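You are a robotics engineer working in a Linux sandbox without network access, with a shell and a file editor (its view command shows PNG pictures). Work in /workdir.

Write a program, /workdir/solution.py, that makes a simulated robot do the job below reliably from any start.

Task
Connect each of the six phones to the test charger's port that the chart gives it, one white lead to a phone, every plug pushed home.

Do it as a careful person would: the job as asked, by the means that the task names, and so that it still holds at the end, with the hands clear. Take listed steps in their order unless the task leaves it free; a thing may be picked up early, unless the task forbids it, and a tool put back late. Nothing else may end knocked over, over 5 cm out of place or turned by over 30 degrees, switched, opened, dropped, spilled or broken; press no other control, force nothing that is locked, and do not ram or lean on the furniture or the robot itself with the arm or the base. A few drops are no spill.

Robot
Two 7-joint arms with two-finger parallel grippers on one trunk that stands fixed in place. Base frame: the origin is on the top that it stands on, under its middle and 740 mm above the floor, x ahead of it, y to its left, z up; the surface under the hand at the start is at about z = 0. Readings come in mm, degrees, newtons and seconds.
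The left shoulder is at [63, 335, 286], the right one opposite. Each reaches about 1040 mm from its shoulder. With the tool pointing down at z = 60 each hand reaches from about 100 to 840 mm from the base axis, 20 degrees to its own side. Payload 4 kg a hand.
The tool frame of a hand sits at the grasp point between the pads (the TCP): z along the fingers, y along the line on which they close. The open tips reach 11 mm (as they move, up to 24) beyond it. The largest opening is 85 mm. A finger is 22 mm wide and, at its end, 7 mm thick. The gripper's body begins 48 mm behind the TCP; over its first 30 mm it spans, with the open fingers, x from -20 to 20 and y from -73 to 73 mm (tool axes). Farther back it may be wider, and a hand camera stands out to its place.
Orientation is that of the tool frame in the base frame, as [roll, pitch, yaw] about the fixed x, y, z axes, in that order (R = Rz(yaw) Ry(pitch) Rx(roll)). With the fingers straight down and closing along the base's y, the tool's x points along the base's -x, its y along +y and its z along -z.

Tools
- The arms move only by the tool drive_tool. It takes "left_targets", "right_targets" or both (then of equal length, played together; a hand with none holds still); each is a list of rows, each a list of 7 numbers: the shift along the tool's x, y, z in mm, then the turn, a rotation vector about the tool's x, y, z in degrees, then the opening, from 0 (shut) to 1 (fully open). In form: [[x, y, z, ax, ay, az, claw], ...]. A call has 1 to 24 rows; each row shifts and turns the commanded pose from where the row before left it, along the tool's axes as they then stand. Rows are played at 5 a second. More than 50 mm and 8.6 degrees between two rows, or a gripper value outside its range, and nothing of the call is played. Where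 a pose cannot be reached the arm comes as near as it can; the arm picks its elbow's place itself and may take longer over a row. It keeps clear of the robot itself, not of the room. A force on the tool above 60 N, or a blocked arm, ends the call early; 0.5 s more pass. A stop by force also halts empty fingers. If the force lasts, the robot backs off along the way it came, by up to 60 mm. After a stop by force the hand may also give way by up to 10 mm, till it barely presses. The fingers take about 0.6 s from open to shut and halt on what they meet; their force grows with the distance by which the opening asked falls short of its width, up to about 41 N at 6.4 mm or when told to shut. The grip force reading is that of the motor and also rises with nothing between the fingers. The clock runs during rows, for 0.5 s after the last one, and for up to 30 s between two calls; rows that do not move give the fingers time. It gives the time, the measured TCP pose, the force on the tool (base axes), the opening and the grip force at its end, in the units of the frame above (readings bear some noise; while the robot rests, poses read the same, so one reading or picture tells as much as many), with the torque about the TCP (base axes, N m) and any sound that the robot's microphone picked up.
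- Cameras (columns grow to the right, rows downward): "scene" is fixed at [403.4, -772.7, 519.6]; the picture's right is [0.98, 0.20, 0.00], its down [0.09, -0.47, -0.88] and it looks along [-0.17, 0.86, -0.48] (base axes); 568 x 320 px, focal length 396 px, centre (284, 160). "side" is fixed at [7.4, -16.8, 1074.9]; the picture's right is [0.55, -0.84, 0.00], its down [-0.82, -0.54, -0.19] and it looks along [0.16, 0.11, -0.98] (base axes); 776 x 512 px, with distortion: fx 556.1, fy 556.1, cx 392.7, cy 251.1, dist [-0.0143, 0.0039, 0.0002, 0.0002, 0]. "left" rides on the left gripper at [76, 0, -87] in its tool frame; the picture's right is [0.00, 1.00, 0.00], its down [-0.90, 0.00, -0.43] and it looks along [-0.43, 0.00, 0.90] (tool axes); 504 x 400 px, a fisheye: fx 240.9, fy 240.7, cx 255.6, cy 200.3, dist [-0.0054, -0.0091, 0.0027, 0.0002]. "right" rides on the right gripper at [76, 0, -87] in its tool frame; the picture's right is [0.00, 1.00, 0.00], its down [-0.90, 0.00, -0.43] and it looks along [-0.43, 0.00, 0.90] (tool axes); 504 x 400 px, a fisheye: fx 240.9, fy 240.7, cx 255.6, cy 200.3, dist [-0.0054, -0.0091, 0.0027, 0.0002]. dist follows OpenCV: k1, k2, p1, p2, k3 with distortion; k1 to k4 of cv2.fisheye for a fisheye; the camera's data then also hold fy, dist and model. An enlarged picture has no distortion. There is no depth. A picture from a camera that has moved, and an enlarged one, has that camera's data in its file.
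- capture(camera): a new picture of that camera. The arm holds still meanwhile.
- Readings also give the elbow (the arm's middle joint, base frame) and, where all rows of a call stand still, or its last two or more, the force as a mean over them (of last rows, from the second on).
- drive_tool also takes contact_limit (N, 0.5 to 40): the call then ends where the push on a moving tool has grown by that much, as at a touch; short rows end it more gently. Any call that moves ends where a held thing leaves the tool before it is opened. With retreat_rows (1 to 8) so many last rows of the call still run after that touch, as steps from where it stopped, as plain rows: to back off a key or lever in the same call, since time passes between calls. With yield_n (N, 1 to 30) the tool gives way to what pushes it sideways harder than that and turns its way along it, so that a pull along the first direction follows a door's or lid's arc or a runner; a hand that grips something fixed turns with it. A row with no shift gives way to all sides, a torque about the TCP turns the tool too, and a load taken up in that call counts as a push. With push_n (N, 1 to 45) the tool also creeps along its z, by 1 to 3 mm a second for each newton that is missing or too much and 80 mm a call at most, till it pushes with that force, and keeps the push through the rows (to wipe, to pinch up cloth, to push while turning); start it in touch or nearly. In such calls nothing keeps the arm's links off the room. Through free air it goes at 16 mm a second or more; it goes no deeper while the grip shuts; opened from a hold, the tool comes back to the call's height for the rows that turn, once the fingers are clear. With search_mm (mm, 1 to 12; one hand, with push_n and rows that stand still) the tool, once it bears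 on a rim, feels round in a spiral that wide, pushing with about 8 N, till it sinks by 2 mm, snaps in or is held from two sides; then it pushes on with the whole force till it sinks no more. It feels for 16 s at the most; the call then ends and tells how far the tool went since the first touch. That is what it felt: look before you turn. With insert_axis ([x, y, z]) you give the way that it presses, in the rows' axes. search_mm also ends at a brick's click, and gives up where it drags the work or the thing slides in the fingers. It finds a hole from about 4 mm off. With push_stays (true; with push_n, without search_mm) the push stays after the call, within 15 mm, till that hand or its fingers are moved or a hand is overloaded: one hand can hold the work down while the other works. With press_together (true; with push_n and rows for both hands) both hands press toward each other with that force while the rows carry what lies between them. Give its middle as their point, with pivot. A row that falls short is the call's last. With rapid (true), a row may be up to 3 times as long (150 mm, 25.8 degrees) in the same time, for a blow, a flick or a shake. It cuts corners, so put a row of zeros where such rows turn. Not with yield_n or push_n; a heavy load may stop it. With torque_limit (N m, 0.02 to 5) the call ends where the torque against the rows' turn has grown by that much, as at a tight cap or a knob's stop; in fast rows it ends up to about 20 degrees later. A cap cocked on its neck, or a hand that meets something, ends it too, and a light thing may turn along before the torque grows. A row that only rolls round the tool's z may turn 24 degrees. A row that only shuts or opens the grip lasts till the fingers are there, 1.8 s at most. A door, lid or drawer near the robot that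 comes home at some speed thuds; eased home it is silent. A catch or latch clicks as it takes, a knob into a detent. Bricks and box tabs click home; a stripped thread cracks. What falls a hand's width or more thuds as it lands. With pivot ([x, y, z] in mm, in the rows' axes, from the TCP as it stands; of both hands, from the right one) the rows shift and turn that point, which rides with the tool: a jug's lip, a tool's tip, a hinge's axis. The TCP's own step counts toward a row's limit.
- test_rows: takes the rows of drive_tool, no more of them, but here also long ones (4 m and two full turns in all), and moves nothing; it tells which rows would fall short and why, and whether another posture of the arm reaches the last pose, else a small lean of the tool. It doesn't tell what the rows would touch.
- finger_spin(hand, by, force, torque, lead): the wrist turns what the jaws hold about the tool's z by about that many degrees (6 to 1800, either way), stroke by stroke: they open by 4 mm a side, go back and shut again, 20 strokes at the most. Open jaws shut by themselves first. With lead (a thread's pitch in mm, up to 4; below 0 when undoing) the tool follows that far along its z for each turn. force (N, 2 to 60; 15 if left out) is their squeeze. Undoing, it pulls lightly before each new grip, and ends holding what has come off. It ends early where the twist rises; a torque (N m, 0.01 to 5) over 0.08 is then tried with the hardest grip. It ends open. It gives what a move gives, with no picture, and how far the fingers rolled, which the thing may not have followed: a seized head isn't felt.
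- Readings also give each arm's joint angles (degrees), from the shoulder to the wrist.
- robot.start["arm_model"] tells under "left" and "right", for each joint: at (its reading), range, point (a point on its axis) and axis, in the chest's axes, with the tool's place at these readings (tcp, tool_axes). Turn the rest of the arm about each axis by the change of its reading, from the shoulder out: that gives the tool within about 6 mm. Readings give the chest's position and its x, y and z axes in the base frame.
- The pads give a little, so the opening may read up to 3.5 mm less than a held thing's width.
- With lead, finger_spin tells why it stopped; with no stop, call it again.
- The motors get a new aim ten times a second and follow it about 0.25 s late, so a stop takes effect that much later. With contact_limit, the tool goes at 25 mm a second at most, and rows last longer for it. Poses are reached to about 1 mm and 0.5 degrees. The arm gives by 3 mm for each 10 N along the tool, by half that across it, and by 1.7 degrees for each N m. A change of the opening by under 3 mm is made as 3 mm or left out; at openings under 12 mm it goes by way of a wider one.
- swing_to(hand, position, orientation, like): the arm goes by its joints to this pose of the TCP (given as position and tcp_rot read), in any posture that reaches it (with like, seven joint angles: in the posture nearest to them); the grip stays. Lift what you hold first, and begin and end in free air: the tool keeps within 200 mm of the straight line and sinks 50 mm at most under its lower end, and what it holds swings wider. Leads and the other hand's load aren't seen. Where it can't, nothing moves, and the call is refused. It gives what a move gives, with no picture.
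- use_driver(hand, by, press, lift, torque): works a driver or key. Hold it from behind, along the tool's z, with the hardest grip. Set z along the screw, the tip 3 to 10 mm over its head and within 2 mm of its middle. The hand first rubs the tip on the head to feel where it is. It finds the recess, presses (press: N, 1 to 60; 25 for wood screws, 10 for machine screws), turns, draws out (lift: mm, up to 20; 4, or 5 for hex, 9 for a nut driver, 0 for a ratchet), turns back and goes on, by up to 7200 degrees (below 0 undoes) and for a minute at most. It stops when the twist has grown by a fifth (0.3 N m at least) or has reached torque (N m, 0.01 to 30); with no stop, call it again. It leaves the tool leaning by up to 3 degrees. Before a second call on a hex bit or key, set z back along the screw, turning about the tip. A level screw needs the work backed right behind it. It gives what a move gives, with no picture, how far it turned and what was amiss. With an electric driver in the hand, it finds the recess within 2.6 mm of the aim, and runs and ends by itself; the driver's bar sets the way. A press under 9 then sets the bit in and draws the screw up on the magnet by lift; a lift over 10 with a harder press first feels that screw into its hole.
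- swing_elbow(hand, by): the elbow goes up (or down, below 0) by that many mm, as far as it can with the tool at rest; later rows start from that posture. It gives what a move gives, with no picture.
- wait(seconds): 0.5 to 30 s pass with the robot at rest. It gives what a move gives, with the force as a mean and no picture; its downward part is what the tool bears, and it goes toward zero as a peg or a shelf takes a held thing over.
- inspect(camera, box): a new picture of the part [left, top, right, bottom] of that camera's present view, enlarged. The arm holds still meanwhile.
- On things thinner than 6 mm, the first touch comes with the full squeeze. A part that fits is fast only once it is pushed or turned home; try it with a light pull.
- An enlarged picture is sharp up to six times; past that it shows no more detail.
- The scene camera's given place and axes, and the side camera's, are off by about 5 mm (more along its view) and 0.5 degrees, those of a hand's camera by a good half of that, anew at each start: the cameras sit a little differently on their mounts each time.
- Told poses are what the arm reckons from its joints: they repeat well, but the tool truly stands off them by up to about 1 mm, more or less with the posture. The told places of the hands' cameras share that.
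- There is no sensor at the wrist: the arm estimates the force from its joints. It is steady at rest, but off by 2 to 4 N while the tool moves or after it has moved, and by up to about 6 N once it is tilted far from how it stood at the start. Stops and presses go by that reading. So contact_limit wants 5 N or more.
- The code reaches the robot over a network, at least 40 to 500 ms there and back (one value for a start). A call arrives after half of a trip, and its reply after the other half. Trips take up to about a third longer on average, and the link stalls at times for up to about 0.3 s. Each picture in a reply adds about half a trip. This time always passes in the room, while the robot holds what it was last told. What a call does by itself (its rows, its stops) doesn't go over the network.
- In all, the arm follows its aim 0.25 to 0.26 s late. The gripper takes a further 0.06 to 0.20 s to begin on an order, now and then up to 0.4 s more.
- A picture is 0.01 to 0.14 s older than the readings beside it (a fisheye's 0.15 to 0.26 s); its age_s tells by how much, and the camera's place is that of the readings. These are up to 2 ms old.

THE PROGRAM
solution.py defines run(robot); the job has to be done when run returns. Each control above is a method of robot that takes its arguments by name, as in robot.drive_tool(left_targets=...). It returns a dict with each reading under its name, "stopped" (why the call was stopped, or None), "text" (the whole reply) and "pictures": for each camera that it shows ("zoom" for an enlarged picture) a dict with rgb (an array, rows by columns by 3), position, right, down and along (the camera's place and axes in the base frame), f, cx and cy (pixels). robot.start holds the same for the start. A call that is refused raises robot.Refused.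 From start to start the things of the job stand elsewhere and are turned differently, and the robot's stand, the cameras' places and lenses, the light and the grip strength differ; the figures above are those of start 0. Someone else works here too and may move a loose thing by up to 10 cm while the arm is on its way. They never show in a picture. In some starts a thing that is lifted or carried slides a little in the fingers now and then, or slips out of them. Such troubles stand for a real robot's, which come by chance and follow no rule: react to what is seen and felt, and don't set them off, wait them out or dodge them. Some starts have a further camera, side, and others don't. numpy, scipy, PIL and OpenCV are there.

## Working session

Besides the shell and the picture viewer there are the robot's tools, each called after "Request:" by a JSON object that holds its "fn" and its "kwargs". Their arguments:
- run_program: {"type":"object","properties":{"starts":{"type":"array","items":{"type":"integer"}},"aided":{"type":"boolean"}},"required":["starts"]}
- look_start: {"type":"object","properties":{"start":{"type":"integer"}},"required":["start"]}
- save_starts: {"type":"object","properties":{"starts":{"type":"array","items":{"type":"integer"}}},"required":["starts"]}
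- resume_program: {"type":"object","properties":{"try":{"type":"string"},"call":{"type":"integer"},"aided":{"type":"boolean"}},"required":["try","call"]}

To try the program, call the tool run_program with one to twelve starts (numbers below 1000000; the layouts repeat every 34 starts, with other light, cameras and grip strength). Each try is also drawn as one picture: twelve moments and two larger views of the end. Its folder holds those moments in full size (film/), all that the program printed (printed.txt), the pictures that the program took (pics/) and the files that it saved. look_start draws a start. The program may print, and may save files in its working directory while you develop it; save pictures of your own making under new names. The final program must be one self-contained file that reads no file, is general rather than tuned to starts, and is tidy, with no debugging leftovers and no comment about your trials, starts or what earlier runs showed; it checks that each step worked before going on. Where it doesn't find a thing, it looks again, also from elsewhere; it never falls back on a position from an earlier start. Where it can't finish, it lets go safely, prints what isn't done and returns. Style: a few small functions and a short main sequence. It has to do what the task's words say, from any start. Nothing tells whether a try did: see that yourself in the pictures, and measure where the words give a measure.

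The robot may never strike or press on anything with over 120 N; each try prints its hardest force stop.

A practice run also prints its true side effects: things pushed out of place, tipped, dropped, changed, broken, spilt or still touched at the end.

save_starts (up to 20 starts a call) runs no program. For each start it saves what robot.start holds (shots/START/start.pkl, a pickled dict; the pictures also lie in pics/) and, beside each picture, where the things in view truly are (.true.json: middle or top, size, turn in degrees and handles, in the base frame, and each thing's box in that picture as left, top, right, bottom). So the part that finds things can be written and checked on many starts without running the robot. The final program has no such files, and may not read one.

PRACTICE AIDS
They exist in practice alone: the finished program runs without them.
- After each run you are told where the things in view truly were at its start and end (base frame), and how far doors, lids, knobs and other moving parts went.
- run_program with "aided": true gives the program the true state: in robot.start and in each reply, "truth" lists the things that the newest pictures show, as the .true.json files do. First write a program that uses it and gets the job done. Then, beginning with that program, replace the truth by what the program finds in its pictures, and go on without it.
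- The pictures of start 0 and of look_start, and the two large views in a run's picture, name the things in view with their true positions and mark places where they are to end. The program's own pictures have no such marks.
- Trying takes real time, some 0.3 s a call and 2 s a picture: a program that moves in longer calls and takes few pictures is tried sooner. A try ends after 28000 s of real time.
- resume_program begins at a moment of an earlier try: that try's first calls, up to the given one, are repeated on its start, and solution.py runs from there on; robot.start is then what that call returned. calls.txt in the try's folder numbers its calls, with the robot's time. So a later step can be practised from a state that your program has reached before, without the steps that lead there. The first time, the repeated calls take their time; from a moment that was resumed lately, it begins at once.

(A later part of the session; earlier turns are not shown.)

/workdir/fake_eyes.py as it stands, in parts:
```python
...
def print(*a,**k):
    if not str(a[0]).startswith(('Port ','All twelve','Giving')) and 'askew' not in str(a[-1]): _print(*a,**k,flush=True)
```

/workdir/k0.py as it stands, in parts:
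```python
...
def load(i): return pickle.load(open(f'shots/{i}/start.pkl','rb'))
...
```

Request:
{"fn": "run_program", "kwargs": {"starts": [249,283,241,229,224,225,226,227,228,234,235,212]}}

```text
start 249: the program ran to its end; ended at 2016 s after 745 calls; force stops 0; side effects: none; picture: runs/048_start249/film.png
truly, at the start (base frame, mm): white charging lead middle [123.0, 542.0, 2.0]; charging lead plug middle [118.0, 432.0, 4.0], turned 8.0 degrees; charging lead plug middle [159.0, 439.0, 4.0], turned 8.0 degrees; white charging lead middle [221.0, 515.0, 2.0]; charging lead plug middle [201.0, 407.0, 4.0], turned 0.0 degrees; charging lead plug middle [243.0, 407.0, 4.0], turned 0.0 degrees; white charging lead middle [427.0, 613.0, 2.0]; charging lead plug middle [372.0, 518.0, 4.0], turned -19.0 degrees; charging lead plug middle [411.0, 504.0, 4.0], turned -19.0 degrees; white charging lead middle [284.0, -54.0, 3.0]; charging lead plug middle [261.0, 47.0, 4.0], turned 0.0 degrees; charging lead plug middle [303.0, 46.0, 4.0], turned 0.0 degrees; white charging lead middle [222.0, 29.0, 2.0]; charging lead plug middle [190.0, 135.0, 4.0], turned 6.0 degrees; charging lead plug middle [232.0, 139.0, 4.0], turned 6.0 degrees; white charging lead middle [389.0, -44.0, 2.0]
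truly, at the end (base frame, mm): white charging lead middle [421.0, 255.0, 103.0]; charging lead plug middle [466.0, 255.0, 159.0], turned 92.0 degrees; charging lead plug middle [355.0, 330.0, 51.0], turned -91.0 degrees; white charging lead middle [411.0, 362.0, 114.0]; charging lead plug middle [355.0, 288.0, 51.0], turned -91.0 degrees; charging lead plug middle [467.0, 335.0, 159.0], turned 87.0 degrees; white charging lead middle [416.0, 358.0, 126.0]; charging lead plug middle [467.0, 415.0, 159.0], turned 93.0 degrees; charging lead plug middle [357.0, 414.0, 51.0], turned -89.0 degrees; white charging lead middle [412.0, 136.0, 108.0]; charging lead plug middle [353.0, 204.0, 51.0], turned 89.0 degrees; charging lead plug middle [466.0, 175.0, 159.0], turned -87.0 degrees; white charging lead middle [429.0, 185.0, 114.0]; charging lead plug middle [467.0, 95.0, 159.0], turned -93.0 degrees; charging lead plug middle [354.0, 246.0, 51.0], turned 90.0 degrees; white charging lead middle [395.0, 480.0, 110.0]
Port 2: the fingers did not get the plug
Port 2: the fingers did not get the plug
All twelve plugs snapped home.

start 283: the program ran to its end; ended at 2340 s after 818 calls; force stops 0; side effects: none; picture: runs/048_start283/film.png
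truly, at the start (base frame, mm): white charging lead middle [123.0, 542.0, 2.0]; charging lead plug middle [118.0, 432.0, 4.0], turned 8.0 degrees; charging lead plug middle [159.0, 439.0, 4.0], turned 8.0 degrees; white charging lead middle [221.0, 515.0, 2.0]; charging lead plug middle [201.0, 407.0, 4.0], turned 0.0 degrees; charging lead plug middle [243.0, 407.0, 4.0], turned 0.0 degrees; white charging lead middle [427.0, 613.0, 2.0]; charging lead plug middle [372.0, 518.0, 4.0], turned -19.0 degrees; charging lead plug middle [411.0, 504.0, 4.0], turned -19.0 degrees; white charging lead middle [284.0, -54.0, 3.0]; charging lead plug middle [261.0, 47.0, 4.0], turned 0.0 degrees; charging lead plug middle [303.0, 46.0, 4.0], turned 0.0 degrees; white charging lead middle [222.0, 29.0, 2.0]; charging lead plug middle [190.0, 135.0, 4.0], turned 6.0 degrees; charging lead plug middle [232.0, 139.0, 4.0], turned 6.0 degrees; white charging lead middle [389.0, -44.0, 2.0]
truly, at the end (base frame, mm): white charging lead middle [365.0, 463.0, 160.0]; charging lead plug middle [467.0, 495.0, 159.0], turned 90.0 degrees; charging lead plug middle [356.0, 372.0, 51.0], turned -92.0 degrees; white charging lead middle [427.0, 200.0, 131.0]; charging lead plug middle [354.0, 246.0, 51.0], turned -91.0 degrees; charging lead plug middle [467.0, 95.0, 159.0], turned 87.0 degrees; white charging lead middle [409.0, 361.0, 139.0]; charging lead plug middle [467.0, 415.0, 159.0], turned 93.0 degrees; charging lead plug middle [357.0, 414.0, 51.0], turned -91.0 degrees; white charging lead middle [414.0, 240.0, 108.0]; charging lead plug middle [355.0, 330.0, 51.0], turned 89.0 degrees; charging lead plug middle [467.0, 255.0, 159.0], turned -87.0 degrees; white charging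 lead middle [412.0, 137.0, 118.0]; charging lead plug middle [353.0, 204.0, 51.0], turned 89.0 degrees; charging lead plug middle [467.0, 175.0, 159.0], turned -87.0 degrees; white charging lead middle [389.0, 364.0, 113.0]
Port 2: stopped in row 1 (right hand): the arm was blocked (arm near the robot's body); the commanded pose is now the measured one
Port 2: the fingers did not get the plug
Port 2: the fingers did not get the plug
All twelve plugs snapped home.

start 241: the program ran to its end; ended at 1720 s after 663 calls; force stops 0; side effects: none; picture: runs/048_start241/film.png
truly, at the start (base frame, mm): white charging lead middle [101.0, 597.0, 2.0]; charging lead plug middle [131.0, 491.0, 4.0], turned 27.0 degrees; charging lead plug middle [169.0, 510.0, 4.0], turned 27.0 degrees; white charging lead middle [246.0, 672.0, 2.0]; charging lead plug middle [189.0, 578.0, 4.0], turned -21.0 degrees; charging lead plug middle [228.0, 563.0, 4.0], turned -21.0 degrees; white charging lead middle [344.0, 715.0, 2.0]; charging lead plug middle [386.0, 613.0, 4.0], turned 33.0 degrees; charging lead plug middle [421.0, 636.0, 4.0], turned 33.0 degrees; white charging lead middle [76.0, 140.0, 2.0]; charging lead plug middle [126.0, 239.0, 4.0], turned -38.0 degrees; charging lead plug middle [159.0, 213.0, 4.0], turned -38.0 degrees; white charging lead middle [251.0, 88.0, 2.0]; charging lead plug middle [268.0, 197.0, 4.0], turned -20.0 degrees; charging lead plug middle [307.0, 183.0, 4.0], turned -20.0 degrees; white charging lead middle [393.0, 84.0, 2.0]
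truly, at the end (base frame, mm): white charging lead middle [413.0, 467.0, 116.0]; charging lead plug middle [375.0, 380.0, 51.0], turned -78.0 degrees; charging lead plug middle [467.0, 435.0, 159.0], turned 88.0 degrees; white charging lead middle [392.0, 574.0, 116.0]; charging lead plug middle [359.0, 462.0, 51.0], turned -76.0 degrees; charging lead plug middle [467.0, 595.0, 159.0], turned 91.0 degrees; white charging lead middle [417.0, 568.0, 119.0]; charging lead plug middle [351.0, 504.0, 51.0], turned -78.0 degrees; charging lead plug middle [467.0, 515.0, 159.0], turned 87.0 degrees; white charging lead middle [407.0, 234.0, 109.0]; charging lead plug middle [384.0, 338.0, 51.0], turned 102.0 degrees; charging lead plug middle [467.0, 195.0, 159.0], turned -91.0 degrees; white charging lead middle [435.0, 349.0, 134.0]; charging lead plug middle [467.0, 275.0, 159.0], turned -93.0 degrees; charging lead plug middle [392.0, 297.0, 51.0], turned 102.0 degrees; white charging lead middle [423.0, 443.0, 135.0]
Port 5: the fingers did not get the plug
All twelve plugs snapped home.

start 229: the program ran to its end; ended at 1662 s after 695 calls; force stops 0; side effects: none; picture: runs/048_start229/film.png
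truly, at the start (base frame, mm): white charging lead middle [81.0, 610.0, 2.0]; charging lead plug middle [92.0, 501.0, 4.0], turned 17.0 degrees; charging lead plug middle [132.0, 513.0, 4.0], turned 17.0 degrees; white charging lead middle [287.0, 578.0, 2.0]; charging lead plug middle [226.0, 487.0, 4.0], turned -23.0 degrees; charging lead plug middle [264.0, 470.0, 4.0], turned -23.0 degrees; white charging lead middle [321.0, 704.0, 3.0]; charging lead plug middle [301.0, 597.0, 4.0], turned 0.0 degrees; charging lead plug middle [343.0, 596.0, 4.0], turned 0.0 degrees; white charging lead middle [222.0, 55.0, 3.0]; charging lead plug middle [201.0, 161.0, 4.0], turned -6.0 degrees; charging lead plug middle [243.0, 157.0, 4.0], turned -6.0 degrees; white charging lead middle [208.0, 173.0, 2.0]; charging lead plug middle [181.0, 280.0, 4.0], turned 3.0 degrees; charging lead plug middle [223.0, 282.0, 4.0], turned 3.0 degrees; white charging lead middle [338.0, 82.0, 2.0]
truly, at the end (base frame, mm): white charging lead middle [404.0, 461.0, 108.0]; charging lead plug middle [365.0, 382.0, 51.0], turned -104.0 degrees; charging lead plug middle [467.0, 435.0, 159.0], turned 90.0 degrees; white charging lead middle [415.0, 572.0, 106.0]; charging lead plug middle [386.0, 464.0, 51.0], turned -102.0 degrees; charging lead plug middle [467.0, 595.0, 159.0], turned 92.0 degrees; white charging lead middle [438.0, 570.0, 122.0]; charging lead plug middle [397.0, 504.0, 51.0], turned -102.0 degrees; charging lead plug middle [467.0, 515.0, 159.0], turned 88.0 degrees; white charging lead middle [423.0, 339.0, 111.0]; charging lead plug middle [467.0, 275.0, 159.0], turned -93.0 degrees; charging lead plug middle [344.0, 301.0, 51.0], turned 76.0 degrees; white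 charging lead middle [431.0, 280.0, 111.0]; charging lead plug middle [467.0, 195.0, 159.0], turned -92.0 degrees; charging lead plug middle [354.0, 341.0, 51.0], turned 76.0 degrees; white charging lead middle [432.0, 432.0, 113.0]
Port 4: the plug did not go home
Port 6: it no longer lies there
All twelve plugs snapped home.

start 224: the program ran to its end; ended at 1664 s after 611 calls; force stops 0; side effects: none; picture: runs/048_start224/film.png
truly, at the start (base frame, mm): white charging lead middle [27.0, 154.0, 2.0]; charging lead plug middle [78.0, 57.0, 4.0], turned 39.0 degrees; charging lead plug middle [111.0, 83.0, 4.0], turned 39.0 degrees; white charging lead middle [188.0, 261.0, 2.0]; charging lead plug middle [157.0, 155.0, 4.0], turned -5.0 degrees; charging lead plug middle [199.0, 151.0, 4.0], turned -5.0 degrees; white charging lead middle [426.0, 291.0, 2.0]; charging lead plug middle [367.0, 198.0, 4.0], turned -22.0 degrees; charging lead plug middle [406.0, 183.0, 4.0], turned -22.0 degrees; white charging lead middle [198.0, -203.0, 3.0]; charging lead plug middle [194.0, -94.0, 4.0], turned -10.0 degrees; charging lead plug middle [235.0, -101.0, 4.0], turned -10.0 degrees; white charging lead middle [209.0, -303.0, 2.0]; charging lead plug middle [179.0, -197.0, 4.0], turned 5.0 degrees; charging lead plug middle [221.0, -194.0, 4.0], turned 5.0 degrees; white charging lead middle [348.0, -301.0, 2.0]
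truly, at the end (base frame, mm): white charging lead middle [404.0, 56.0, 107.0]; charging lead plug middle [376.0, -22.0, 51.0], turned -98.0 degrees; charging lead plug middle [467.0, 35.0, 159.0], turned 88.0 degrees; white charging lead middle [407.0, 168.0, 108.0]; charging lead plug middle [388.0, 62.0, 51.0], turned -96.0 degrees; charging lead plug middle [467.0, 195.0, 159.0], turned 91.0 degrees; white charging lead middle [438.0, 49.0, 125.0]; charging lead plug middle [469.0, 115.0, 159.0], turned 93.0 degrees; charging lead plug middle [394.0, 104.0, 51.0], turned -101.0 degrees; white charging lead middle [427.0, -57.0, 117.0]; charging lead plug middle [467.0, -125.0, 159.0], turned -93.0 degrees; charging lead plug middle [363.0, -104.0, 51.0], turned 82.0 degrees; white charging lead middle [441.0, -119.0, 108.0]; charging lead plug middle [467.0, -204.0, 159.0], turned -90.0 degrees; charging lead plug middle [370.0, -63.0, 51.0], turned 82.0 degrees; white charging lead middle [431.0, 44.0, 144.0]
All twelve plugs snapped home.

start 225: the program ran to its end; ended at 1527 s after 583 calls; force stops 0; side effects: none; picture: runs/048_start225/film.png
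truly, at the start (base frame, mm): white charging lead middle [89.0, 173.0, 2.0]; charging lead plug middle [119.0, 67.0, 4.0], turned 27.0 degrees; charging lead plug middle [157.0, 86.0, 4.0], turned 27.0 degrees; white charging lead middle [163.0, 206.0, 2.0]; charging lead plug middle [205.0, 104.0, 4.0], turned 33.0 degrees; charging lead plug middle [240.0, 127.0, 4.0], turned 33.0 degrees; white charging lead middle [401.0, 322.0, 2.0]; charging lead plug middle [373.0, 216.0, 4.0], turned -4.0 degrees; charging lead plug middle [415.0, 213.0, 4.0], turned -4.0 degrees; white charging lead middle [139.0, -199.0, 2.0]; charging lead plug middle [117.0, -91.0, 4.0], turned 1.0 degrees; charging lead plug middle [159.0, -91.0, 4.0], turned 1.0 degrees; white charging lead middle [281.0, -235.0, 2.0]; charging lead plug middle [234.0, -135.0, 4.0], turned 14.0 degrees; charging lead plug middle [275.0, -125.0, 4.0], turned 14.0 degrees; white charging lead middle [426.0, -317.0, 2.0]
truly, at the end (base frame, mm): white charging lead middle [383.0, 53.0, 115.0]; charging lead plug middle [365.0, -20.0, 51.0], turned -79.0 degrees; charging lead plug middle [466.0, 35.0, 159.0], turned 88.0 degrees; white charging lead middle [421.0, 93.0, 165.0]; charging lead plug middle [467.0, 195.0, 159.0], turned 93.0 degrees; charging lead plug middle [349.0, 63.0, 51.0], turned -80.0 degrees; white charging lead middle [422.0, 62.0, 115.0]; charging lead plug middle [467.0, 115.0, 159.0], turned 93.0 degrees; charging lead plug middle [341.0, 104.0, 51.0], turned -80.0 degrees; white charging lead middle [436.0, -108.0, 122.0]; charging lead plug middle [467.0, -205.0, 159.0], turned -92.0 degrees; charging lead plug middle [372.0, -61.0, 51.0], turned 101.0 degrees; white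 charging lead middle [430.0, -50.0, 137.0]; charging lead plug middle [467.0, -125.0, 159.0], turned -93.0 degrees; charging lead plug middle [380.0, -102.0, 51.0], turned 101.0 degrees; white charging lead middle [423.0, 39.0, 125.0]
All twelve plugs snapped home.

start 226: the program ran to its end; ended at 1581 s after 632 calls; force stops 0; side effects: none; picture: runs/048_start226/film.png
truly, at the start (base frame, mm): white charging lead middle [122.0, 441.0, 2.0]; charging lead plug middle [147.0, 333.0, 4.0], turned 24.0 degrees; charging lead plug middle [185.0, 350.0, 4.0], turned 24.0 degrees; white charging lead middle [199.0, 422.0, 2.0]; charging lead plug middle [237.0, 319.0, 4.0], turned 32.0 degrees; charging lead plug middle [273.0, 341.0, 4.0], turned 32.0 degrees; white charging lead middle [357.0, 488.0, 2.0]; charging lead plug middle [369.0, 378.0, 4.0], turned 18.0 degrees; charging lead plug middle [409.0, 391.0, 4.0], turned 18.0 degrees; white charging lead middle [231.0, -91.0, 2.0]; charging lead plug middle [196.0, 13.0, 4.0], turned 8.0 degrees; charging lead plug middle [238.0, 19.0, 4.0], turned 8.0 degrees; white charging lead middle [263.0, -4.0, 2.0]; charging lead plug middle [211.0, 94.0, 4.0], turned -19.0 degrees; charging lead plug middle [250.0, 80.0, 4.0], turned -19.0 degrees; white charging lead middle [356.0, -112.0, 2.0]
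truly, at the end (base frame, mm): white charging lead middle [382.0, 355.0, 118.0]; charging lead plug middle [355.0, 241.0, 51.0], turned -77.0 degrees; charging lead plug middle [467.0, 395.0, 159.0], turned 90.0 degrees; white charging lead middle [442.0, 147.0, 149.0]; charging lead plug middle [467.0, 235.0, 159.0], turned 93.0 degrees; charging lead plug middle [371.0, 158.0, 51.0], turned -82.0 degrees; white charging lead middle [400.0, 261.0, 157.0]; charging lead plug middle [467.0, 315.0, 159.0], turned 93.0 degrees; charging lead plug middle [347.0, 282.0, 51.0], turned -79.0 degrees; white charging lead middle [399.0, 125.0, 118.0]; charging lead plug middle [467.0, 75.0, 159.0], turned -93.0 degrees; charging lead plug middle [386.0, 75.0, 51.0], turned 102.0 degrees; white charging lead middle [429.0, 95.0, 152.0]; charging lead plug middle [467.0, -5.0, 159.0], turned -93.0 degrees; charging lead plug middle [378.0, 117.0, 51.0], turned 101.0 degrees; white charging lead middle [426.0, 235.0, 140.0]
Port 5: the plug did not go home
All twelve plugs snapped home.

start 227: the program ran to its end; ended at 1562 s after 593 calls; force stops 0; side effects: none; picture: runs/048_start227/film.png
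truly, at the start (base frame, mm): white charging lead middle [221.0, 196.0, 4.0]; charging lead plug middle [166.0, 105.0, 4.0], turned -25.0 degrees; charging lead plug middle [204.0, 87.0, 4.0], turned -25.0 degrees; white charging lead middle [220.0, 286.0, 2.0]; charging lead plug middle [191.0, 180.0, 4.0], turned -4.0 degrees; charging lead plug middle [233.0, 177.0, 4.0], turned -4.0 degrees; white charging lead middle [322.0, 277.0, 2.0]; charging lead plug middle [327.0, 167.0, 4.0], turned 14.0 degrees; charging lead plug middle [368.0, 177.0, 4.0], turned 14.0 degrees; white charging lead middle [185.0, -176.0, 2.0]; charging lead plug middle [126.0, -83.0, 4.0], turned 21.0 degrees; charging lead plug middle [165.0, -67.0, 4.0], turned 21.0 degrees; white charging lead middle [266.0, -240.0, 2.0]; charging lead plug middle [221.0, -140.0, 4.0], turned 14.0 degrees; charging lead plug middle [262.0, -130.0, 4.0], turned 14.0 degrees; white charging lead middle [367.0, -336.0, 2.0]
truly, at the end (base frame, mm): white charging lead middle [390.0, 45.0, 106.0]; charging lead plug middle [354.0, -36.0, 51.0], turned -99.0 degrees; charging lead plug middle [467.0, 35.0, 159.0], turned 88.0 degrees; white charging lead middle [396.0, 159.0, 112.0]; charging lead plug middle [368.0, 47.0, 51.0], turned -97.0 degrees; charging lead plug middle [467.0, 195.0, 159.0], turned 92.0 degrees; white charging lead middle [424.0, 157.0, 118.0]; charging lead plug middle [375.0, 88.0, 51.0], turned -97.0 degrees; charging lead plug middle [467.0, 115.0, 159.0], turned 87.0 degrees; white charging lead middle [424.0, -102.0, 137.0]; charging lead plug middle [467.0, -205.0, 159.0], turned -92.0 degrees; charging lead plug middle [347.0, -78.0, 51.0], turned 81.0 degrees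; white charging lead middle [419.0, -70.0, 118.0]; charging lead plug middle [467.0, -125.0, 159.0], turned -93.0 degrees; charging lead plug middle [340.0, -119.0, 51.0], turned 81.0 degrees; white charging lead middle [428.0, 37.0, 142.0]
Port 4: the plug did not go home
All twelve plugs snapped home.

start 228: the program ran to its end; ended at 1356 s after 619 calls; force stops 0; side effects: none; picture: runs/048_start228/film.png
truly, at the start (base frame, mm): white charging lead middle [221.0, 266.0, 2.0]; charging lead plug middle [194.0, 159.0, 4.0], turned -3.0 degrees; charging lead plug middle [236.0, 157.0, 4.0], turned -3.0 degrees; white charging lead middle [156.0, 150.0, 2.0]; charging lead plug middle [194.0, 47.0, 4.0], turned 31.0 degrees; charging lead plug middle [230.0, 69.0, 4.0], turned 31.0 degrees; white charging lead middle [358.0, 310.0, 2.0]; charging lead plug middle [362.0, 200.0, 4.0], turned 13.0 degrees; charging lead plug middle [403.0, 210.0, 4.0], turned 13.0 degrees; white charging lead middle [164.0, -177.0, 2.0]; charging lead plug middle [135.0, -71.0, 4.0], turned 4.0 degrees; charging lead plug middle [177.0, -68.0, 4.0], turned 4.0 degrees; white charging lead middle [340.0, -331.0, 2.0]; charging lead plug middle [275.0, -242.0, 4.0], turned 25.0 degrees; charging lead plug middle [313.0, -224.0, 4.0], turned 25.0 degrees; white charging lead middle [423.0, -284.0, 4.0]
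truly, at the end (base frame, mm): white charging lead middle [387.0, 62.0, 127.0]; charging lead plug middle [347.0, -22.0, 51.0], turned -91.0 degrees; charging lead plug middle [467.0, 35.0, 159.0], turned 87.0 degrees; white charging lead middle [424.0, 94.0, 166.0]; charging lead plug middle [467.0, 195.0, 159.0], turned 93.0 degrees; charging lead plug middle [353.0, 62.0, 51.0], turned -94.0 degrees; white charging lead middle [423.0, 54.0, 125.0]; charging lead plug middle [467.0, 115.0, 159.0], turned 93.0 degrees; charging lead plug middle [355.0, 104.0, 51.0], turned -95.0 degrees; white charging lead middle [421.0, -98.0, 145.0]; charging lead plug middle [467.0, -205.0, 159.0], turned -93.0 degrees; charging lead plug middle [345.0, -64.0, 51.0], turned 87.0 degrees; white charging lead middle [407.0, -168.0, 123.0]; charging lead plug middle [342.0, -106.0, 51.0], turned 87.0 degrees; charging lead plug middle [467.0, -125.0, 159.0], turned -87.0 degrees; white charging lead middle [421.0, 34.0, 120.0]
Port 4: the plug did not go home
All twelve plugs snapped home.

start 234: the program ran to its end; ended at 1655 s after 607 calls; force stops 0; side effects: none; picture: runs/048_start234/film.png
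truly, at the start (base frame, mm): white charging lead middle [125.0, 452.0, 2.0]; charging lead plug middle [145.0, 344.0, 4.0], turned 22.0 degrees; charging lead plug middle [184.0, 360.0, 4.0], turned 22.0 degrees; white charging lead middle [257.0, 380.0, 3.0]; charging lead plug middle [199.0, 284.0, 4.0], turned 6.0 degrees; charging lead plug middle [241.0, 288.0, 4.0], turned 6.0 degrees; white charging lead middle [317.0, 526.0, 2.0]; charging lead plug middle [303.0, 416.0, 4.0], turned 4.0 degrees; charging lead plug middle [345.0, 419.0, 4.0], turned 4.0 degrees; white charging lead middle [212.0, -66.0, 2.0]; charging lead plug middle [191.0, 44.0, 4.0], turned 1.0 degrees; charging lead plug middle [233.0, 41.0, 4.0], turned -1.0 degrees; white charging lead middle [267.0, -142.0, 9.0]; charging lead plug middle [275.0, -33.0, 4.0], turned -18.0 degrees; charging lead plug middle [323.0, -47.0, 4.0], turned -22.0 degrees; white charging lead middle [416.0, -108.0, 2.0]
truly, at the end (base frame, mm): white charging lead middle [384.0, 253.0, 131.0]; charging lead plug middle [358.0, 167.0, 51.0], turned -79.0 degrees; charging lead plug middle [467.0, 235.0, 159.0], turned 87.0 degrees; white charging lead middle [391.0, 366.0, 116.0]; charging lead plug middle [345.0, 250.0, 51.0], turned -78.0 degrees; charging lead plug middle [467.0, 395.0, 159.0], turned 91.0 degrees; white charging lead middle [408.0, 360.0, 114.0]; charging lead plug middle [339.0, 291.0, 51.0], turned -81.0 degrees; charging lead plug middle [467.0, 315.0, 159.0], turned 87.0 degrees; white charging lead middle [396.0, 25.0, 113.0]; charging lead plug middle [365.0, 125.0, 51.0], turned 99.0 degrees; charging lead plug middle [467.0, -5.0, 159.0], turned -89.0 degrees; white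 charging lead middle [429.0, 138.0, 122.0]; charging lead plug middle [467.0, 75.0, 159.0], turned -93.0 degrees; charging lead plug middle [371.0, 83.0, 51.0], turned 100.0 degrees; white charging lead middle [420.0, 235.0, 133.0]
All twelve plugs snapped home.

start 235: the program ran to its end; ended at 1582 s after 618 calls; force stops 0; side effects: none; picture: runs/048_start235/film.png
truly, at the start (base frame, mm): white charging lead middle [149.0, 165.0, 2.0]; charging lead plug middle [143.0, 56.0, 4.0], turned 8.0 degrees; charging lead plug middle [184.0, 61.0, 4.0], turned 8.0 degrees; white charging lead middle [214.0, 212.0, 2.0]; charging lead plug middle [238.0, 105.0, 4.0], turned 24.0 degrees; charging lead plug middle [277.0, 122.0, 4.0], turned 24.0 degrees; white charging lead middle [410.0, 323.0, 2.0]; charging lead plug middle [344.0, 235.0, 4.0], turned -26.0 degrees; charging lead plug middle [382.0, 217.0, 4.0], turned -26.0 degrees; white charging lead middle [147.0, -236.0, 2.0]; charging lead plug middle [95.0, -139.0, 4.0], turned 18.0 degrees; charging lead plug middle [135.0, -126.0, 4.0], turned 18.0 degrees; white charging lead middle [282.0, -233.0, 2.0]; charging lead plug middle [202.0, -156.0, 4.0], turned 36.0 degrees; charging lead plug middle [237.0, -133.0, 4.0], turned 34.0 degrees; white charging lead middle [391.0, -327.0, 2.0]
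truly, at the end (base frame, mm): white charging lead middle [400.0, 46.0, 103.0]; charging lead plug middle [383.0, -26.0, 51.0], turned -87.0 degrees; charging lead plug middle [467.0, 35.0, 159.0], turned 88.0 degrees; white charging lead middle [437.0, 95.0, 168.0]; charging lead plug middle [467.0, 195.0, 159.0], turned 93.0 degrees; charging lead plug middle [379.0, 58.0, 51.0], turned -88.0 degrees; white charging lead middle [422.0, 167.0, 124.0]; charging lead plug middle [377.0, 101.0, 51.0], turned -85.0 degrees; charging lead plug middle [467.0, 115.0, 159.0], turned 87.0 degrees; white charging lead middle [443.0, -121.0, 109.0]; charging lead plug middle [467.0, -205.0, 159.0], turned -91.0 degrees; charging lead plug middle [385.0, -68.0, 51.0], turned 93.0 degrees; white charging lead middle [435.0, -172.0, 119.0]; charging lead plug middle [387.0, -110.0, 51.0], turned 92.0 degrees; charging lead plug middle [468.0, -125.0, 159.0], turned -87.0 degrees; white charging lead middle [430.0, 41.0, 129.0]
All twelve plugs snapped home.

start 212: the program ran to its end; ended at 1493 s after 599 calls; force stops 0; side effects: none; picture: runs/048_start212/film.png
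truly, at the start (base frame, mm): white charging lead middle [162.0, 283.0, 2.0]; charging lead plug middle [131.0, 177.0, 4.0], turned -5.0 degrees; charging lead plug middle [173.0, 174.0, 4.0], turned -5.0 degrees; white charging lead middle [219.0, 175.0, 2.0]; charging lead plug middle [210.0, 65.0, 4.0], turned 7.0 degrees; charging lead plug middle [252.0, 70.0, 4.0], turned 7.0 degrees; white charging lead middle [368.0, 322.0, 2.0]; charging lead plug middle [372.0, 212.0, 4.0], turned 13.0 degrees; charging lead plug middle [413.0, 222.0, 4.0], turned 13.0 degrees; white charging lead middle [172.0, -221.0, 2.0]; charging lead plug middle [192.0, -112.0, 4.0], turned -22.0 degrees; charging lead plug middle [231.0, -128.0, 4.0], turned -22.0 degrees; white charging lead middle [251.0, -297.0, 2.0]; charging lead plug middle [259.0, -187.0, 4.0], turned -15.0 degrees; charging lead plug middle [300.0, -198.0, 4.0], turned -15.0 degrees; white charging lead middle [375.0, -328.0, 2.0]
truly, at the end (base frame, mm): white charging lead middle [414.0, 96.0, 176.0]; charging lead plug middle [467.0, 195.0, 159.0], turned 93.0 degrees; charging lead plug middle [365.0, 68.0, 51.0], turned -95.0 degrees; white charging lead middle [435.0, -42.0, 149.0]; charging lead plug middle [469.0, 35.0, 159.0], turned 93.0 degrees; charging lead plug middle [360.0, -16.0, 51.0], turned -93.0 degrees; white charging lead middle [428.0, 56.0, 122.0]; charging lead plug middle [467.0, 115.0, 159.0], turned 93.0 degrees; charging lead plug middle [367.0, 110.0, 51.0], turned -96.0 degrees; white charging lead middle [431.0, -120.0, 113.0]; charging lead plug middle [467.0, -205.0, 159.0], turned -92.0 degrees; charging lead plug middle [358.0, -58.0, 51.0], turned 88.0 degrees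; white charging lead middle [423.0, -73.0, 101.0]; charging lead plug middle [467.0, -125.0, 159.0], turned -92.0 degrees; charging lead plug middle [355.0, -100.0, 51.0], turned 88.0 degrees; white charging lead middle [425.0, 41.0, 128.0]
All twelve plugs snapped home.
```

```bash
cd /workdir; grep -n -i "blocked" runs/048_start*/calls.txt | cut -c1-300; n=$(grep -n -i blocked runs/048_start283/calls.txt | head -1 | cut -d: -f1); sed -n "$((n-14)),$((n+8))p" runs/048_start283/calls.txt | cut -c1-260; ls runs/048_start283/film; grep -c -i "pop\|thud\|left the tool" runs/048_start*/calls.txt; grep -l "arm near the robot" runs/0[34]*/log.txt runs/0[34]*/printed.txt
```

```text
00_0s.png
01_87s.png
02_140s.png
03_225s.png
04_368s.png
05_524s.png
06_826s.png
07_1073s.png
08_1322s.png
09_1643s.png
10_1919s.png
11_2340s.png
runs/048_start212/calls.txt:0
runs/048_start224/calls.txt:0
runs/048_start225/calls.txt:0
runs/048_start226/calls.txt:0
runs/048_start227/calls.txt:0
runs/048_start228/calls.txt:0
runs/048_start229/calls.txt:0
runs/048_start234/calls.txt:0
runs/048_start235/calls.txt:0
runs/048_start241/calls.txt:0
runs/048_start249/calls.txt:0
runs/048_start283/calls.txt:0
runs/048_start283/printed.txtsed: invalid option -- '1'
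Usage: sed [OPTION]... {script-only-if-no-other-script} [input-file]...

  -n, --quiet, --silent
                 suppress automatic printing of pattern space
      --debug
                 annotate program execution
  -e script, --expression=script
                 add the script to the commands to be executed
  -f script-file, --file=script-file
                 add the contents of script-file to the commands to be executed
  --follow-symlinks
                 follow symlinks when processing in place
  -i[SUFFIX], --in-place[=SUFFIX]
                 edit files in place (makes backup if SUFFIX supplied)
  -l N, --line-length=N
                 specify the desired line-wrap length for the 'l' command
  --posix
                 disable all GNU extensions.
  -E, -r, --regexp-extended
                 use extended regular expressions in the script
                 (for portability use POSIX -E).
  -s, --separate
                 consider files as separate rather than as a single,
                 continuous long stream.
      --sandbox
                 operate in sandbox mode (disable e/r/w commands).
  -u, --unbuffered
                 load minimal amounts of data from the input files and flush
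                 the output buffers more often
  -z, --null-data
                 separate lines by NUL characters
      --help     display this help and exit
      --version  output version information and exit

If no -e, --expression, -f, or --file option is given, then the first
non-option argument is taken as the sed script to interpret.  All
remaining arguments are names of input files; if no input files are
specified, then the standard input is read.

GNU sed home page: <https://www.gnu.org/software/sed/>.
General help using GNU software: <https://www.gnu.org/gethelp/>.
```

```bash
cd /workdir && cat > q4.py <<'E'
from PIL import Image, ImageDraw
import glob,sys
S=sys.argv[2:]
ims=[]
for s in S:
    f=sorted(glob.glob(f'runs/{sys.argv[1]}_start{s}/film/*.png'))[-1]
    im=Image.open(f).convert('RGB');print(s,f,im.size)
    ims.append((s,im))
W,H=640,420
M=Image.new('RGB',(W*3,H*((len(ims)+2)//3)))
for i,(s,im) in enumerate(ims):
    im=im.copy();im.thumbnail((W,H));d=ImageDraw.Draw(im);d.text((5,5),s,fill='yellow');M.paste(im,(i%3*W,i//3*H))
M.save('v/m.png')
E
python3 q4.py 048 249 283 241 229 224 225 226 227 228 234 235 212
```

```text
249 runs/048_start249/film/11_2016s.png (640, 400)
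283 runs/048_start283/film/11_2340s.png (640, 400)
241 runs/048_start241/film/11_1720s.png (640, 400)
229 runs/048_start229/film/11_1662s.png (640, 400)
224 runs/048_start224/film/11_1664s.png (640, 400)
225 runs/048_start225/film/11_1527s.png (640, 400)
226 runs/048_start226/film/11_1581s.png (640, 400)
227 runs/048_start227/film/11_1562s.png (640, 400)
228 runs/048_start228/film/11_1356s.png (640, 400)
234 runs/048_start234/film/11_1655s.png (640, 400)
235 runs/048_start235/film/11_1582s.png (640, 400)
212 runs/048_start212/film/11_1493s.png (640, 400)
```

View /workdir/v/m.png

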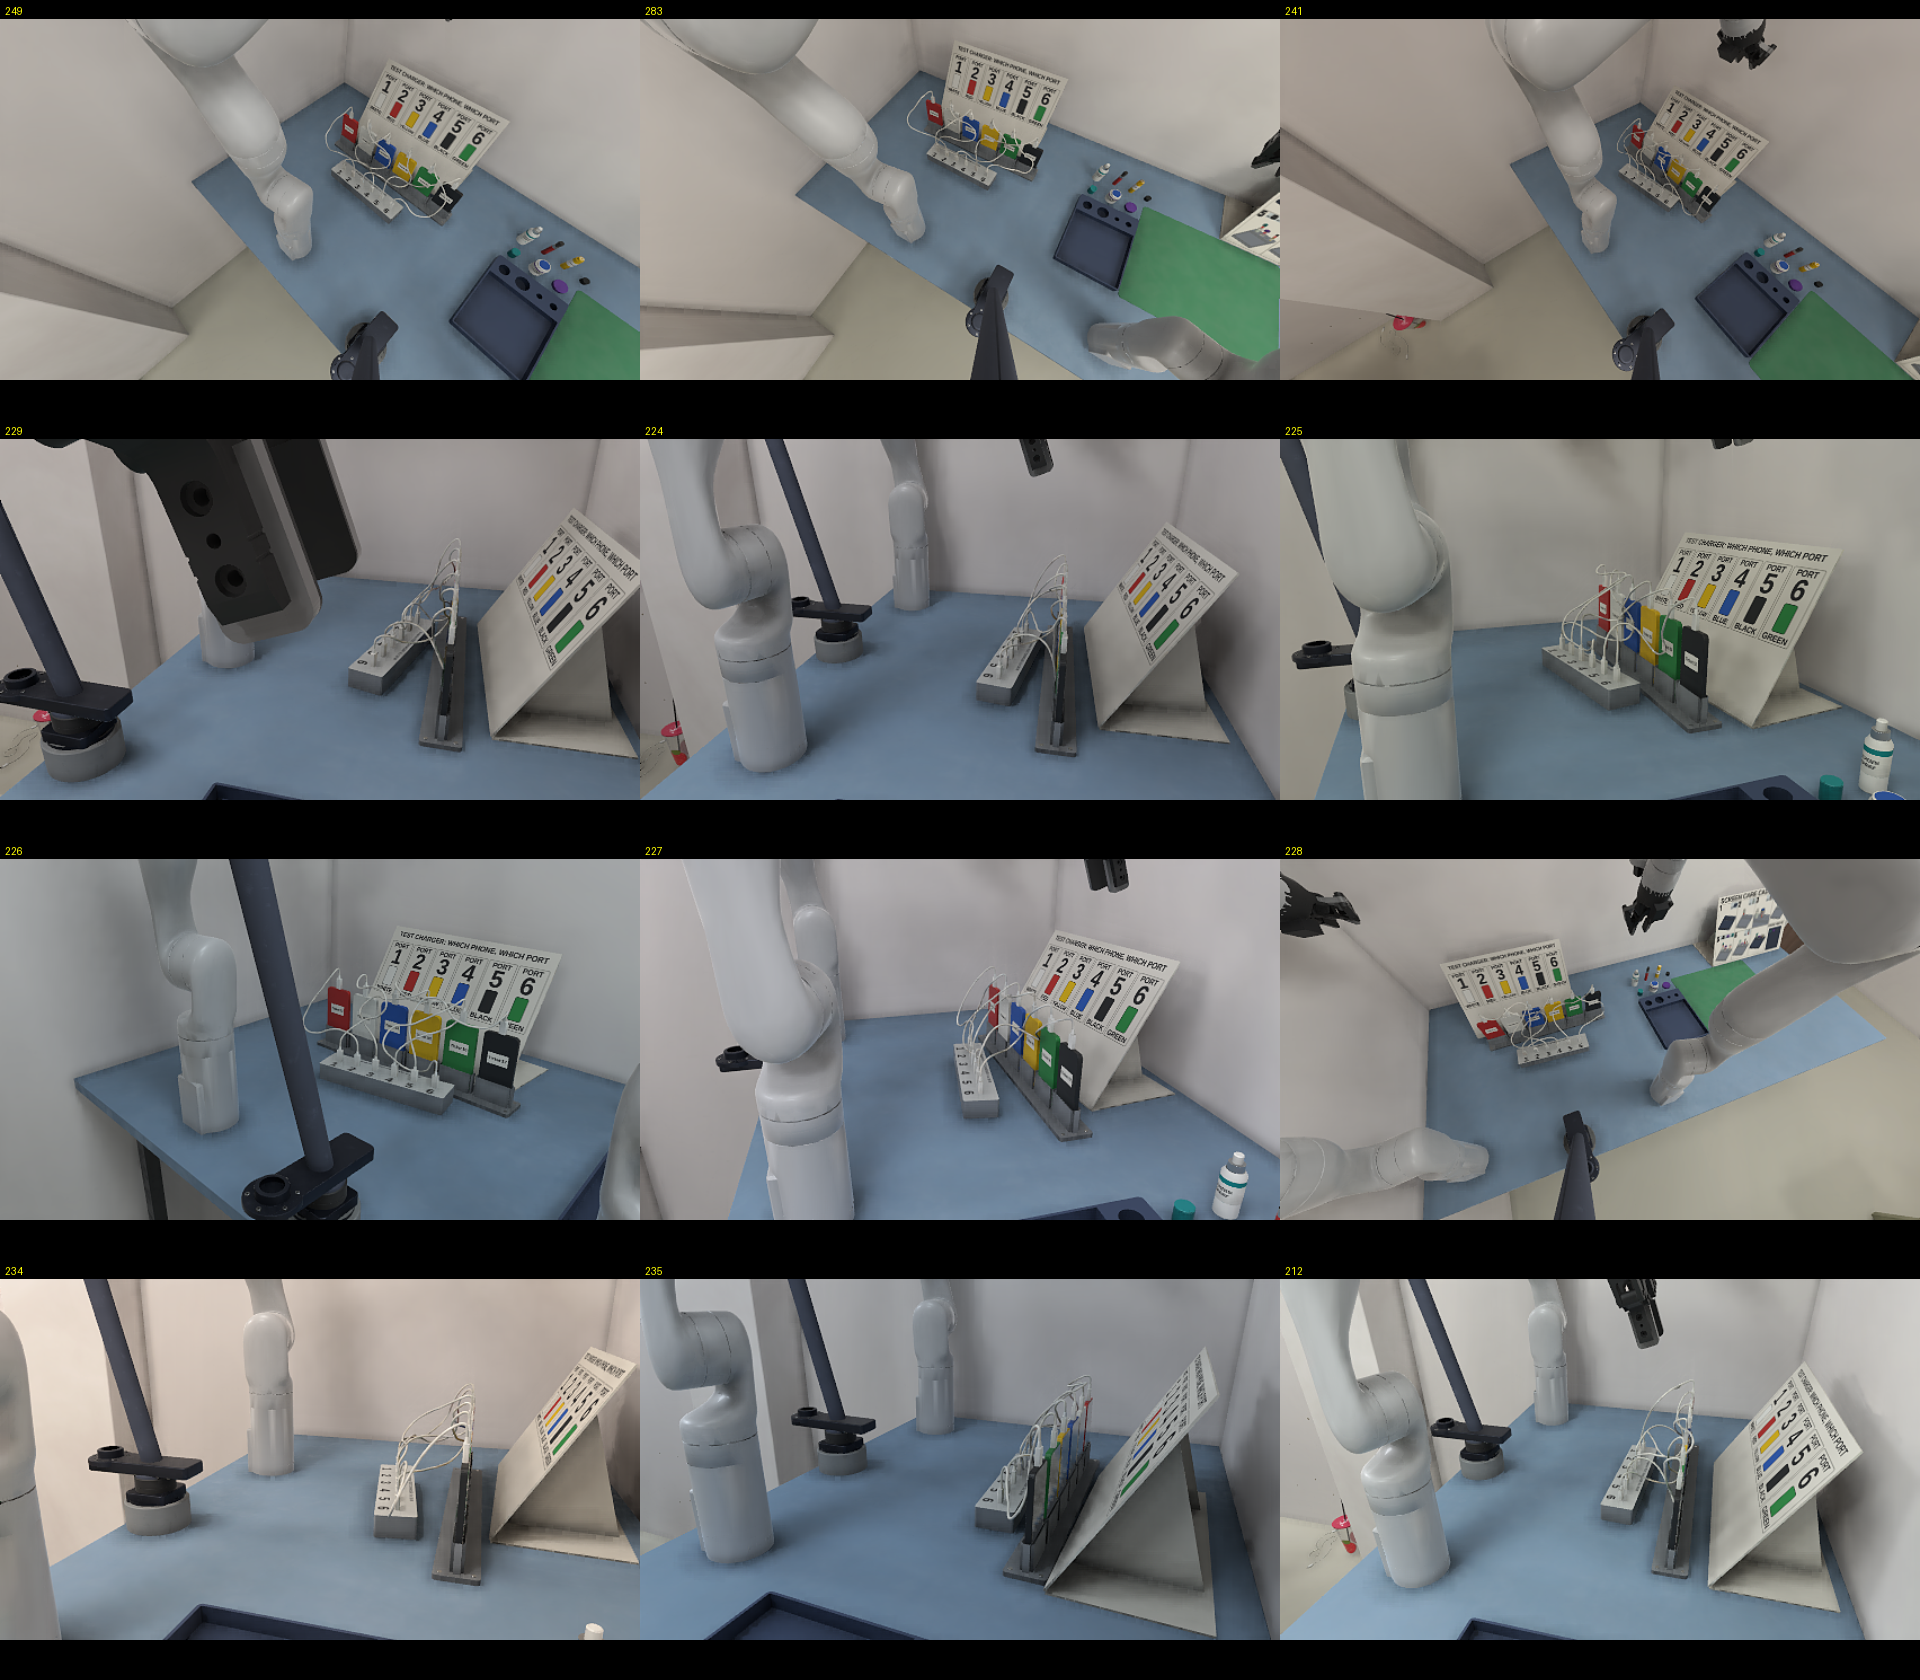

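```bash
cd /workdir && sed -n 100,260p runs/048_start283/calls.txt | cut -c1-150 | paste - - | head -90; ls runs/048_start283 runs/048_start283/pics | head -20
```

```text
100 247.7 s drive_tool	101 248.7 s drive_tool
102 250.5 s drive_tool	103 251.5 s drive_tool
104 251.7 s inspect	105 252.7 s drive_tool
106 253.6 s drive_tool	107 254.7 s drive_tool
108 256.2 s drive_tool	109 257.7 s drive_tool
110 259.1 s drive_tool	111 260.6 s drive_tool
112 262.5 s drive_tool	113 267.8 s drive_tool
114 268.7 s drive_tool	115 274.2 s drive_tool
116 279.6 s drive_tool	117 282.1 s drive_tool
118 287.7 s swing_to	119 292.5 s swing_to
120 297.1 s swing_to	121 301.2 s swing_to
122 302.8 s drive_tool	123 303.0 s capture
124 310.4 s swing_to	125 315.6 s swing_to
126 317.1 s drive_tool	127 317.3 s capture
128 331.8 s swing_to	129 332.0 s capture
130 348.2 s drive_tool	131 351.2 s swing_to
132 353.4 s drive_tool	133 353.6 s capture
134 355.1 s drive_tool	135 356.6 s drive_tool
136 358.1 s drive_tool	137 368.2 s drive_tool
138 369.7 s drive_tool	139 370.9 s drive_tool
140 379.3 s swing_to	141 382.5 s swing_to
142 382.6 s capture	143 390.1 s swing_to
144 394.5 s swing_to	145 396.1 s drive_tool
146 396.3 s capture	147 410.8 s swing_to
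148 411.0 s capture	149 425.4 s drive_tool
150 435.6 s swing_to	151 437.9 s drive_tool
152 438.0 s capture	153 439.4 s drive_tool
154 440.9 s drive_tool	155 442.4 s drive_tool
156 447.2 s drive_tool	157 448.6 s drive_tool
158 449.5 s drive_tool	159 451.2 s wait
160 452.7 s drive_tool	161 453.5 s drive_tool
162 457.0 s swing_to	163 459.8 s swing_to
164 463.5 s swing_to	165 467.0 s swing_to
166 468.4 s drive_tool	167 468.6 s capture
168 476.0 s swing_to	169 481.2 s swing_to
170 482.9 s drive_tool	171 483.1 s capture
172 497.2 s swing_to	173 497.4 s capture
174 510.2 s drive_tool	175 520.6 s swing_to
176 522.7 s drive_tool	177 522.9 s capture
178 524.3 s drive_tool	179 525.2 s drive_tool
180 526.6 s drive_tool	181 528.1 s drive_tool
182 529.2 s drive_tool	183 530.9 s wait
184 532.3 s drive_tool	185 536.0 s swing_to
186 538.2 s swing_to	187 541.7 s swing_to
188 543.1 s drive_tool	189 543.3 s capture
190 551.1 s swing_to	191 556.2 s swing_to
192 557.6 s drive_tool	193 557.8 s capture
194 572.2 s swing_to	195 572.4 s capture
196 585.4 s drive_tool	197 596.4 s swing_to
198 598.5 s drive_tool	199 598.7 s capture
200 600.0 s drive_tool	201 600.9 s drive_tool
202 602.3 s drive_tool	203 603.6 s drive_tool
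204 604.7 s drive_tool	205 606.3 s wait
206 607.8 s drive_tool	207 611.4 s swing_to
208 613.7 s swing_to	209 617.1 s swing_to
210 618.6 s drive_tool	211 618.8 s capture
212 626.1 s swing_to	213 631.2 s swing_to
214 632.9 s drive_tool	215 633.1 s capture
216 647.0 s swing_to	217 647.2 s capture
218 664.9 s swing_to	219 666.7 s drive_tool
220 670.9 s swing_to	221 673.4 s drive_tool
222 673.6 s capture	223 675.1 s drive_tool
224 676.5 s drive_tool	225 678.0 s drive_tool
226 690.8 s drive_tool	227 692.1 s drive_tool
228 693.4 s drive_tool	229 696.1 s swing_to
230 699.1 s swing_to	231 700.8 s drive_tool
232 701.0 s capture	233 709.4 s swing_to
234 713.8 s swing_to	235 714.0 s capture
236 727.7 s swing_to	237 727.9 s capture
238 745.5 s swing_to	239 747.0 s drive_tool
240 754.5 s swing_to	241 756.9 s drive_tool
242 757.1 s capture	243 758.5 s drive_tool
244 760.0 s drive_tool	245 761.5 s drive_tool
246 774.6 s drive_tool	247 776.0 s drive_tool
248 777.3 s drive_tool	249 784.9 s swing_to
250 786.4 s drive_tool	251 786.6 s capture
252 793.8 s swing_to	253 798.2 s swing_to
254 798.4 s capture	255 812.5 s swing_to
256 812.7 s capture	257 826.5 s swing_to
258 828.1 s drive_tool	259 837.9 s swing_to
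260 841.5 s drive_tool	
runs/048_start283:
calls.txt
film
film.png
pics
printed.txt
solution.py

runs/048_start283/pics:
000_left.json
000_left.png
000_right.json
000_right.png
000_scene.json
000_scene.png
000_side.json
000_side.png
001_zoom.json
001_zoom.png
002_zoom.json
```

```bash
cd /workdir && cat > q5.py <<'E'
import json,glob,re,numpy as np
from PIL import Image, ImageDraw
d='runs/048_start283'
calls=[l.split() for l in open(d+'/calls.txt') if re.match(r'\d+ ',l)]
pics=[c for c in calls if c[3] in('capture','inspect')]
files=sorted(f for f in glob.glob(d+'/pics/*.png') if '/000_' not in f)
print(len(pics),len(files))
M=Image.new('RGB',(504*4,400*2));k=0
for c,f in zip(pics,files):
    if int(c[0]) in (133,148,152,171,173,177,199,222):
        j=json.load(open(f[:-3]+'json'));print(c,f,{k:np.round(v,2).tolist() for k,v in j.items() if k in('position','along','down')})
        im=Image.open(f).convert('RGB');ImageDraw.Draw(im).text((5,5),c[0],fill='yellow');M.paste(im,(k%4*504,k//4*400));k+=1
M.save('v/m.png')
E
python3 q5.py
```

```text
141 141
['133', '353.6', 's', 'capture'] runs/048_start283/pics/162_right.png {'position': [243.1, 292.0, 113.9], 'down': [0.01, 0.49, 0.87], 'along': [0.02, 0.87, -0.49]}
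['148', '411.0', 's', 'capture'] runs/048_start283/pics/180_right.png {'position': [230.7, 28.0, 306.7], 'down': [0.0, 0.9, 0.43], 'along': [-0.0, 0.43, -0.9]}
['152', '438.0', 's', 'capture'] runs/048_start283/pics/185_right.png {'position': [157.2, 483.9, 193.7], 'down': [0.12, -0.99, 0.1], 'along': [0.02, -0.1, -1.0]}
['171', '483.1', 's', 'capture'] runs/048_start283/pics/205_right.png {'position': [230.4, 336.4, 306.2], 'down': [-0.0, -0.9, 0.43], 'along': [0.0, -0.43, -0.9]}
['173', '497.4', 's', 'capture'] runs/048_start283/pics/208_right.png {'position': [229.9, 28.4, 306.4], 'down': [-0.0, 0.9, 0.43], 'along': [0.0, 0.43, -0.9]}
['177', '522.9', 's', 'capture'] runs/048_start283/pics/212_right.png {'position': [183.8, 400.9, 252.3], 'down': [0.0, -0.99, -0.16], 'along': [-0.0, 0.16, -0.99]}
['199', '598.7', 's', 'capture'] runs/048_start283/pics/237_right.png {'position': [156.0, 328.3, 251.9], 'down': [0.13, -0.98, -0.16], 'along': [-0.02, 0.16, -0.99]}
['222', '673.6', 's', 'capture'] runs/048_start283/pics/262_left.png {'position': [100.5, 547.6, 112.4], 'down': [0.09, -0.48, 0.87], 'along': [0.16, -0.86, -0.49]}
```

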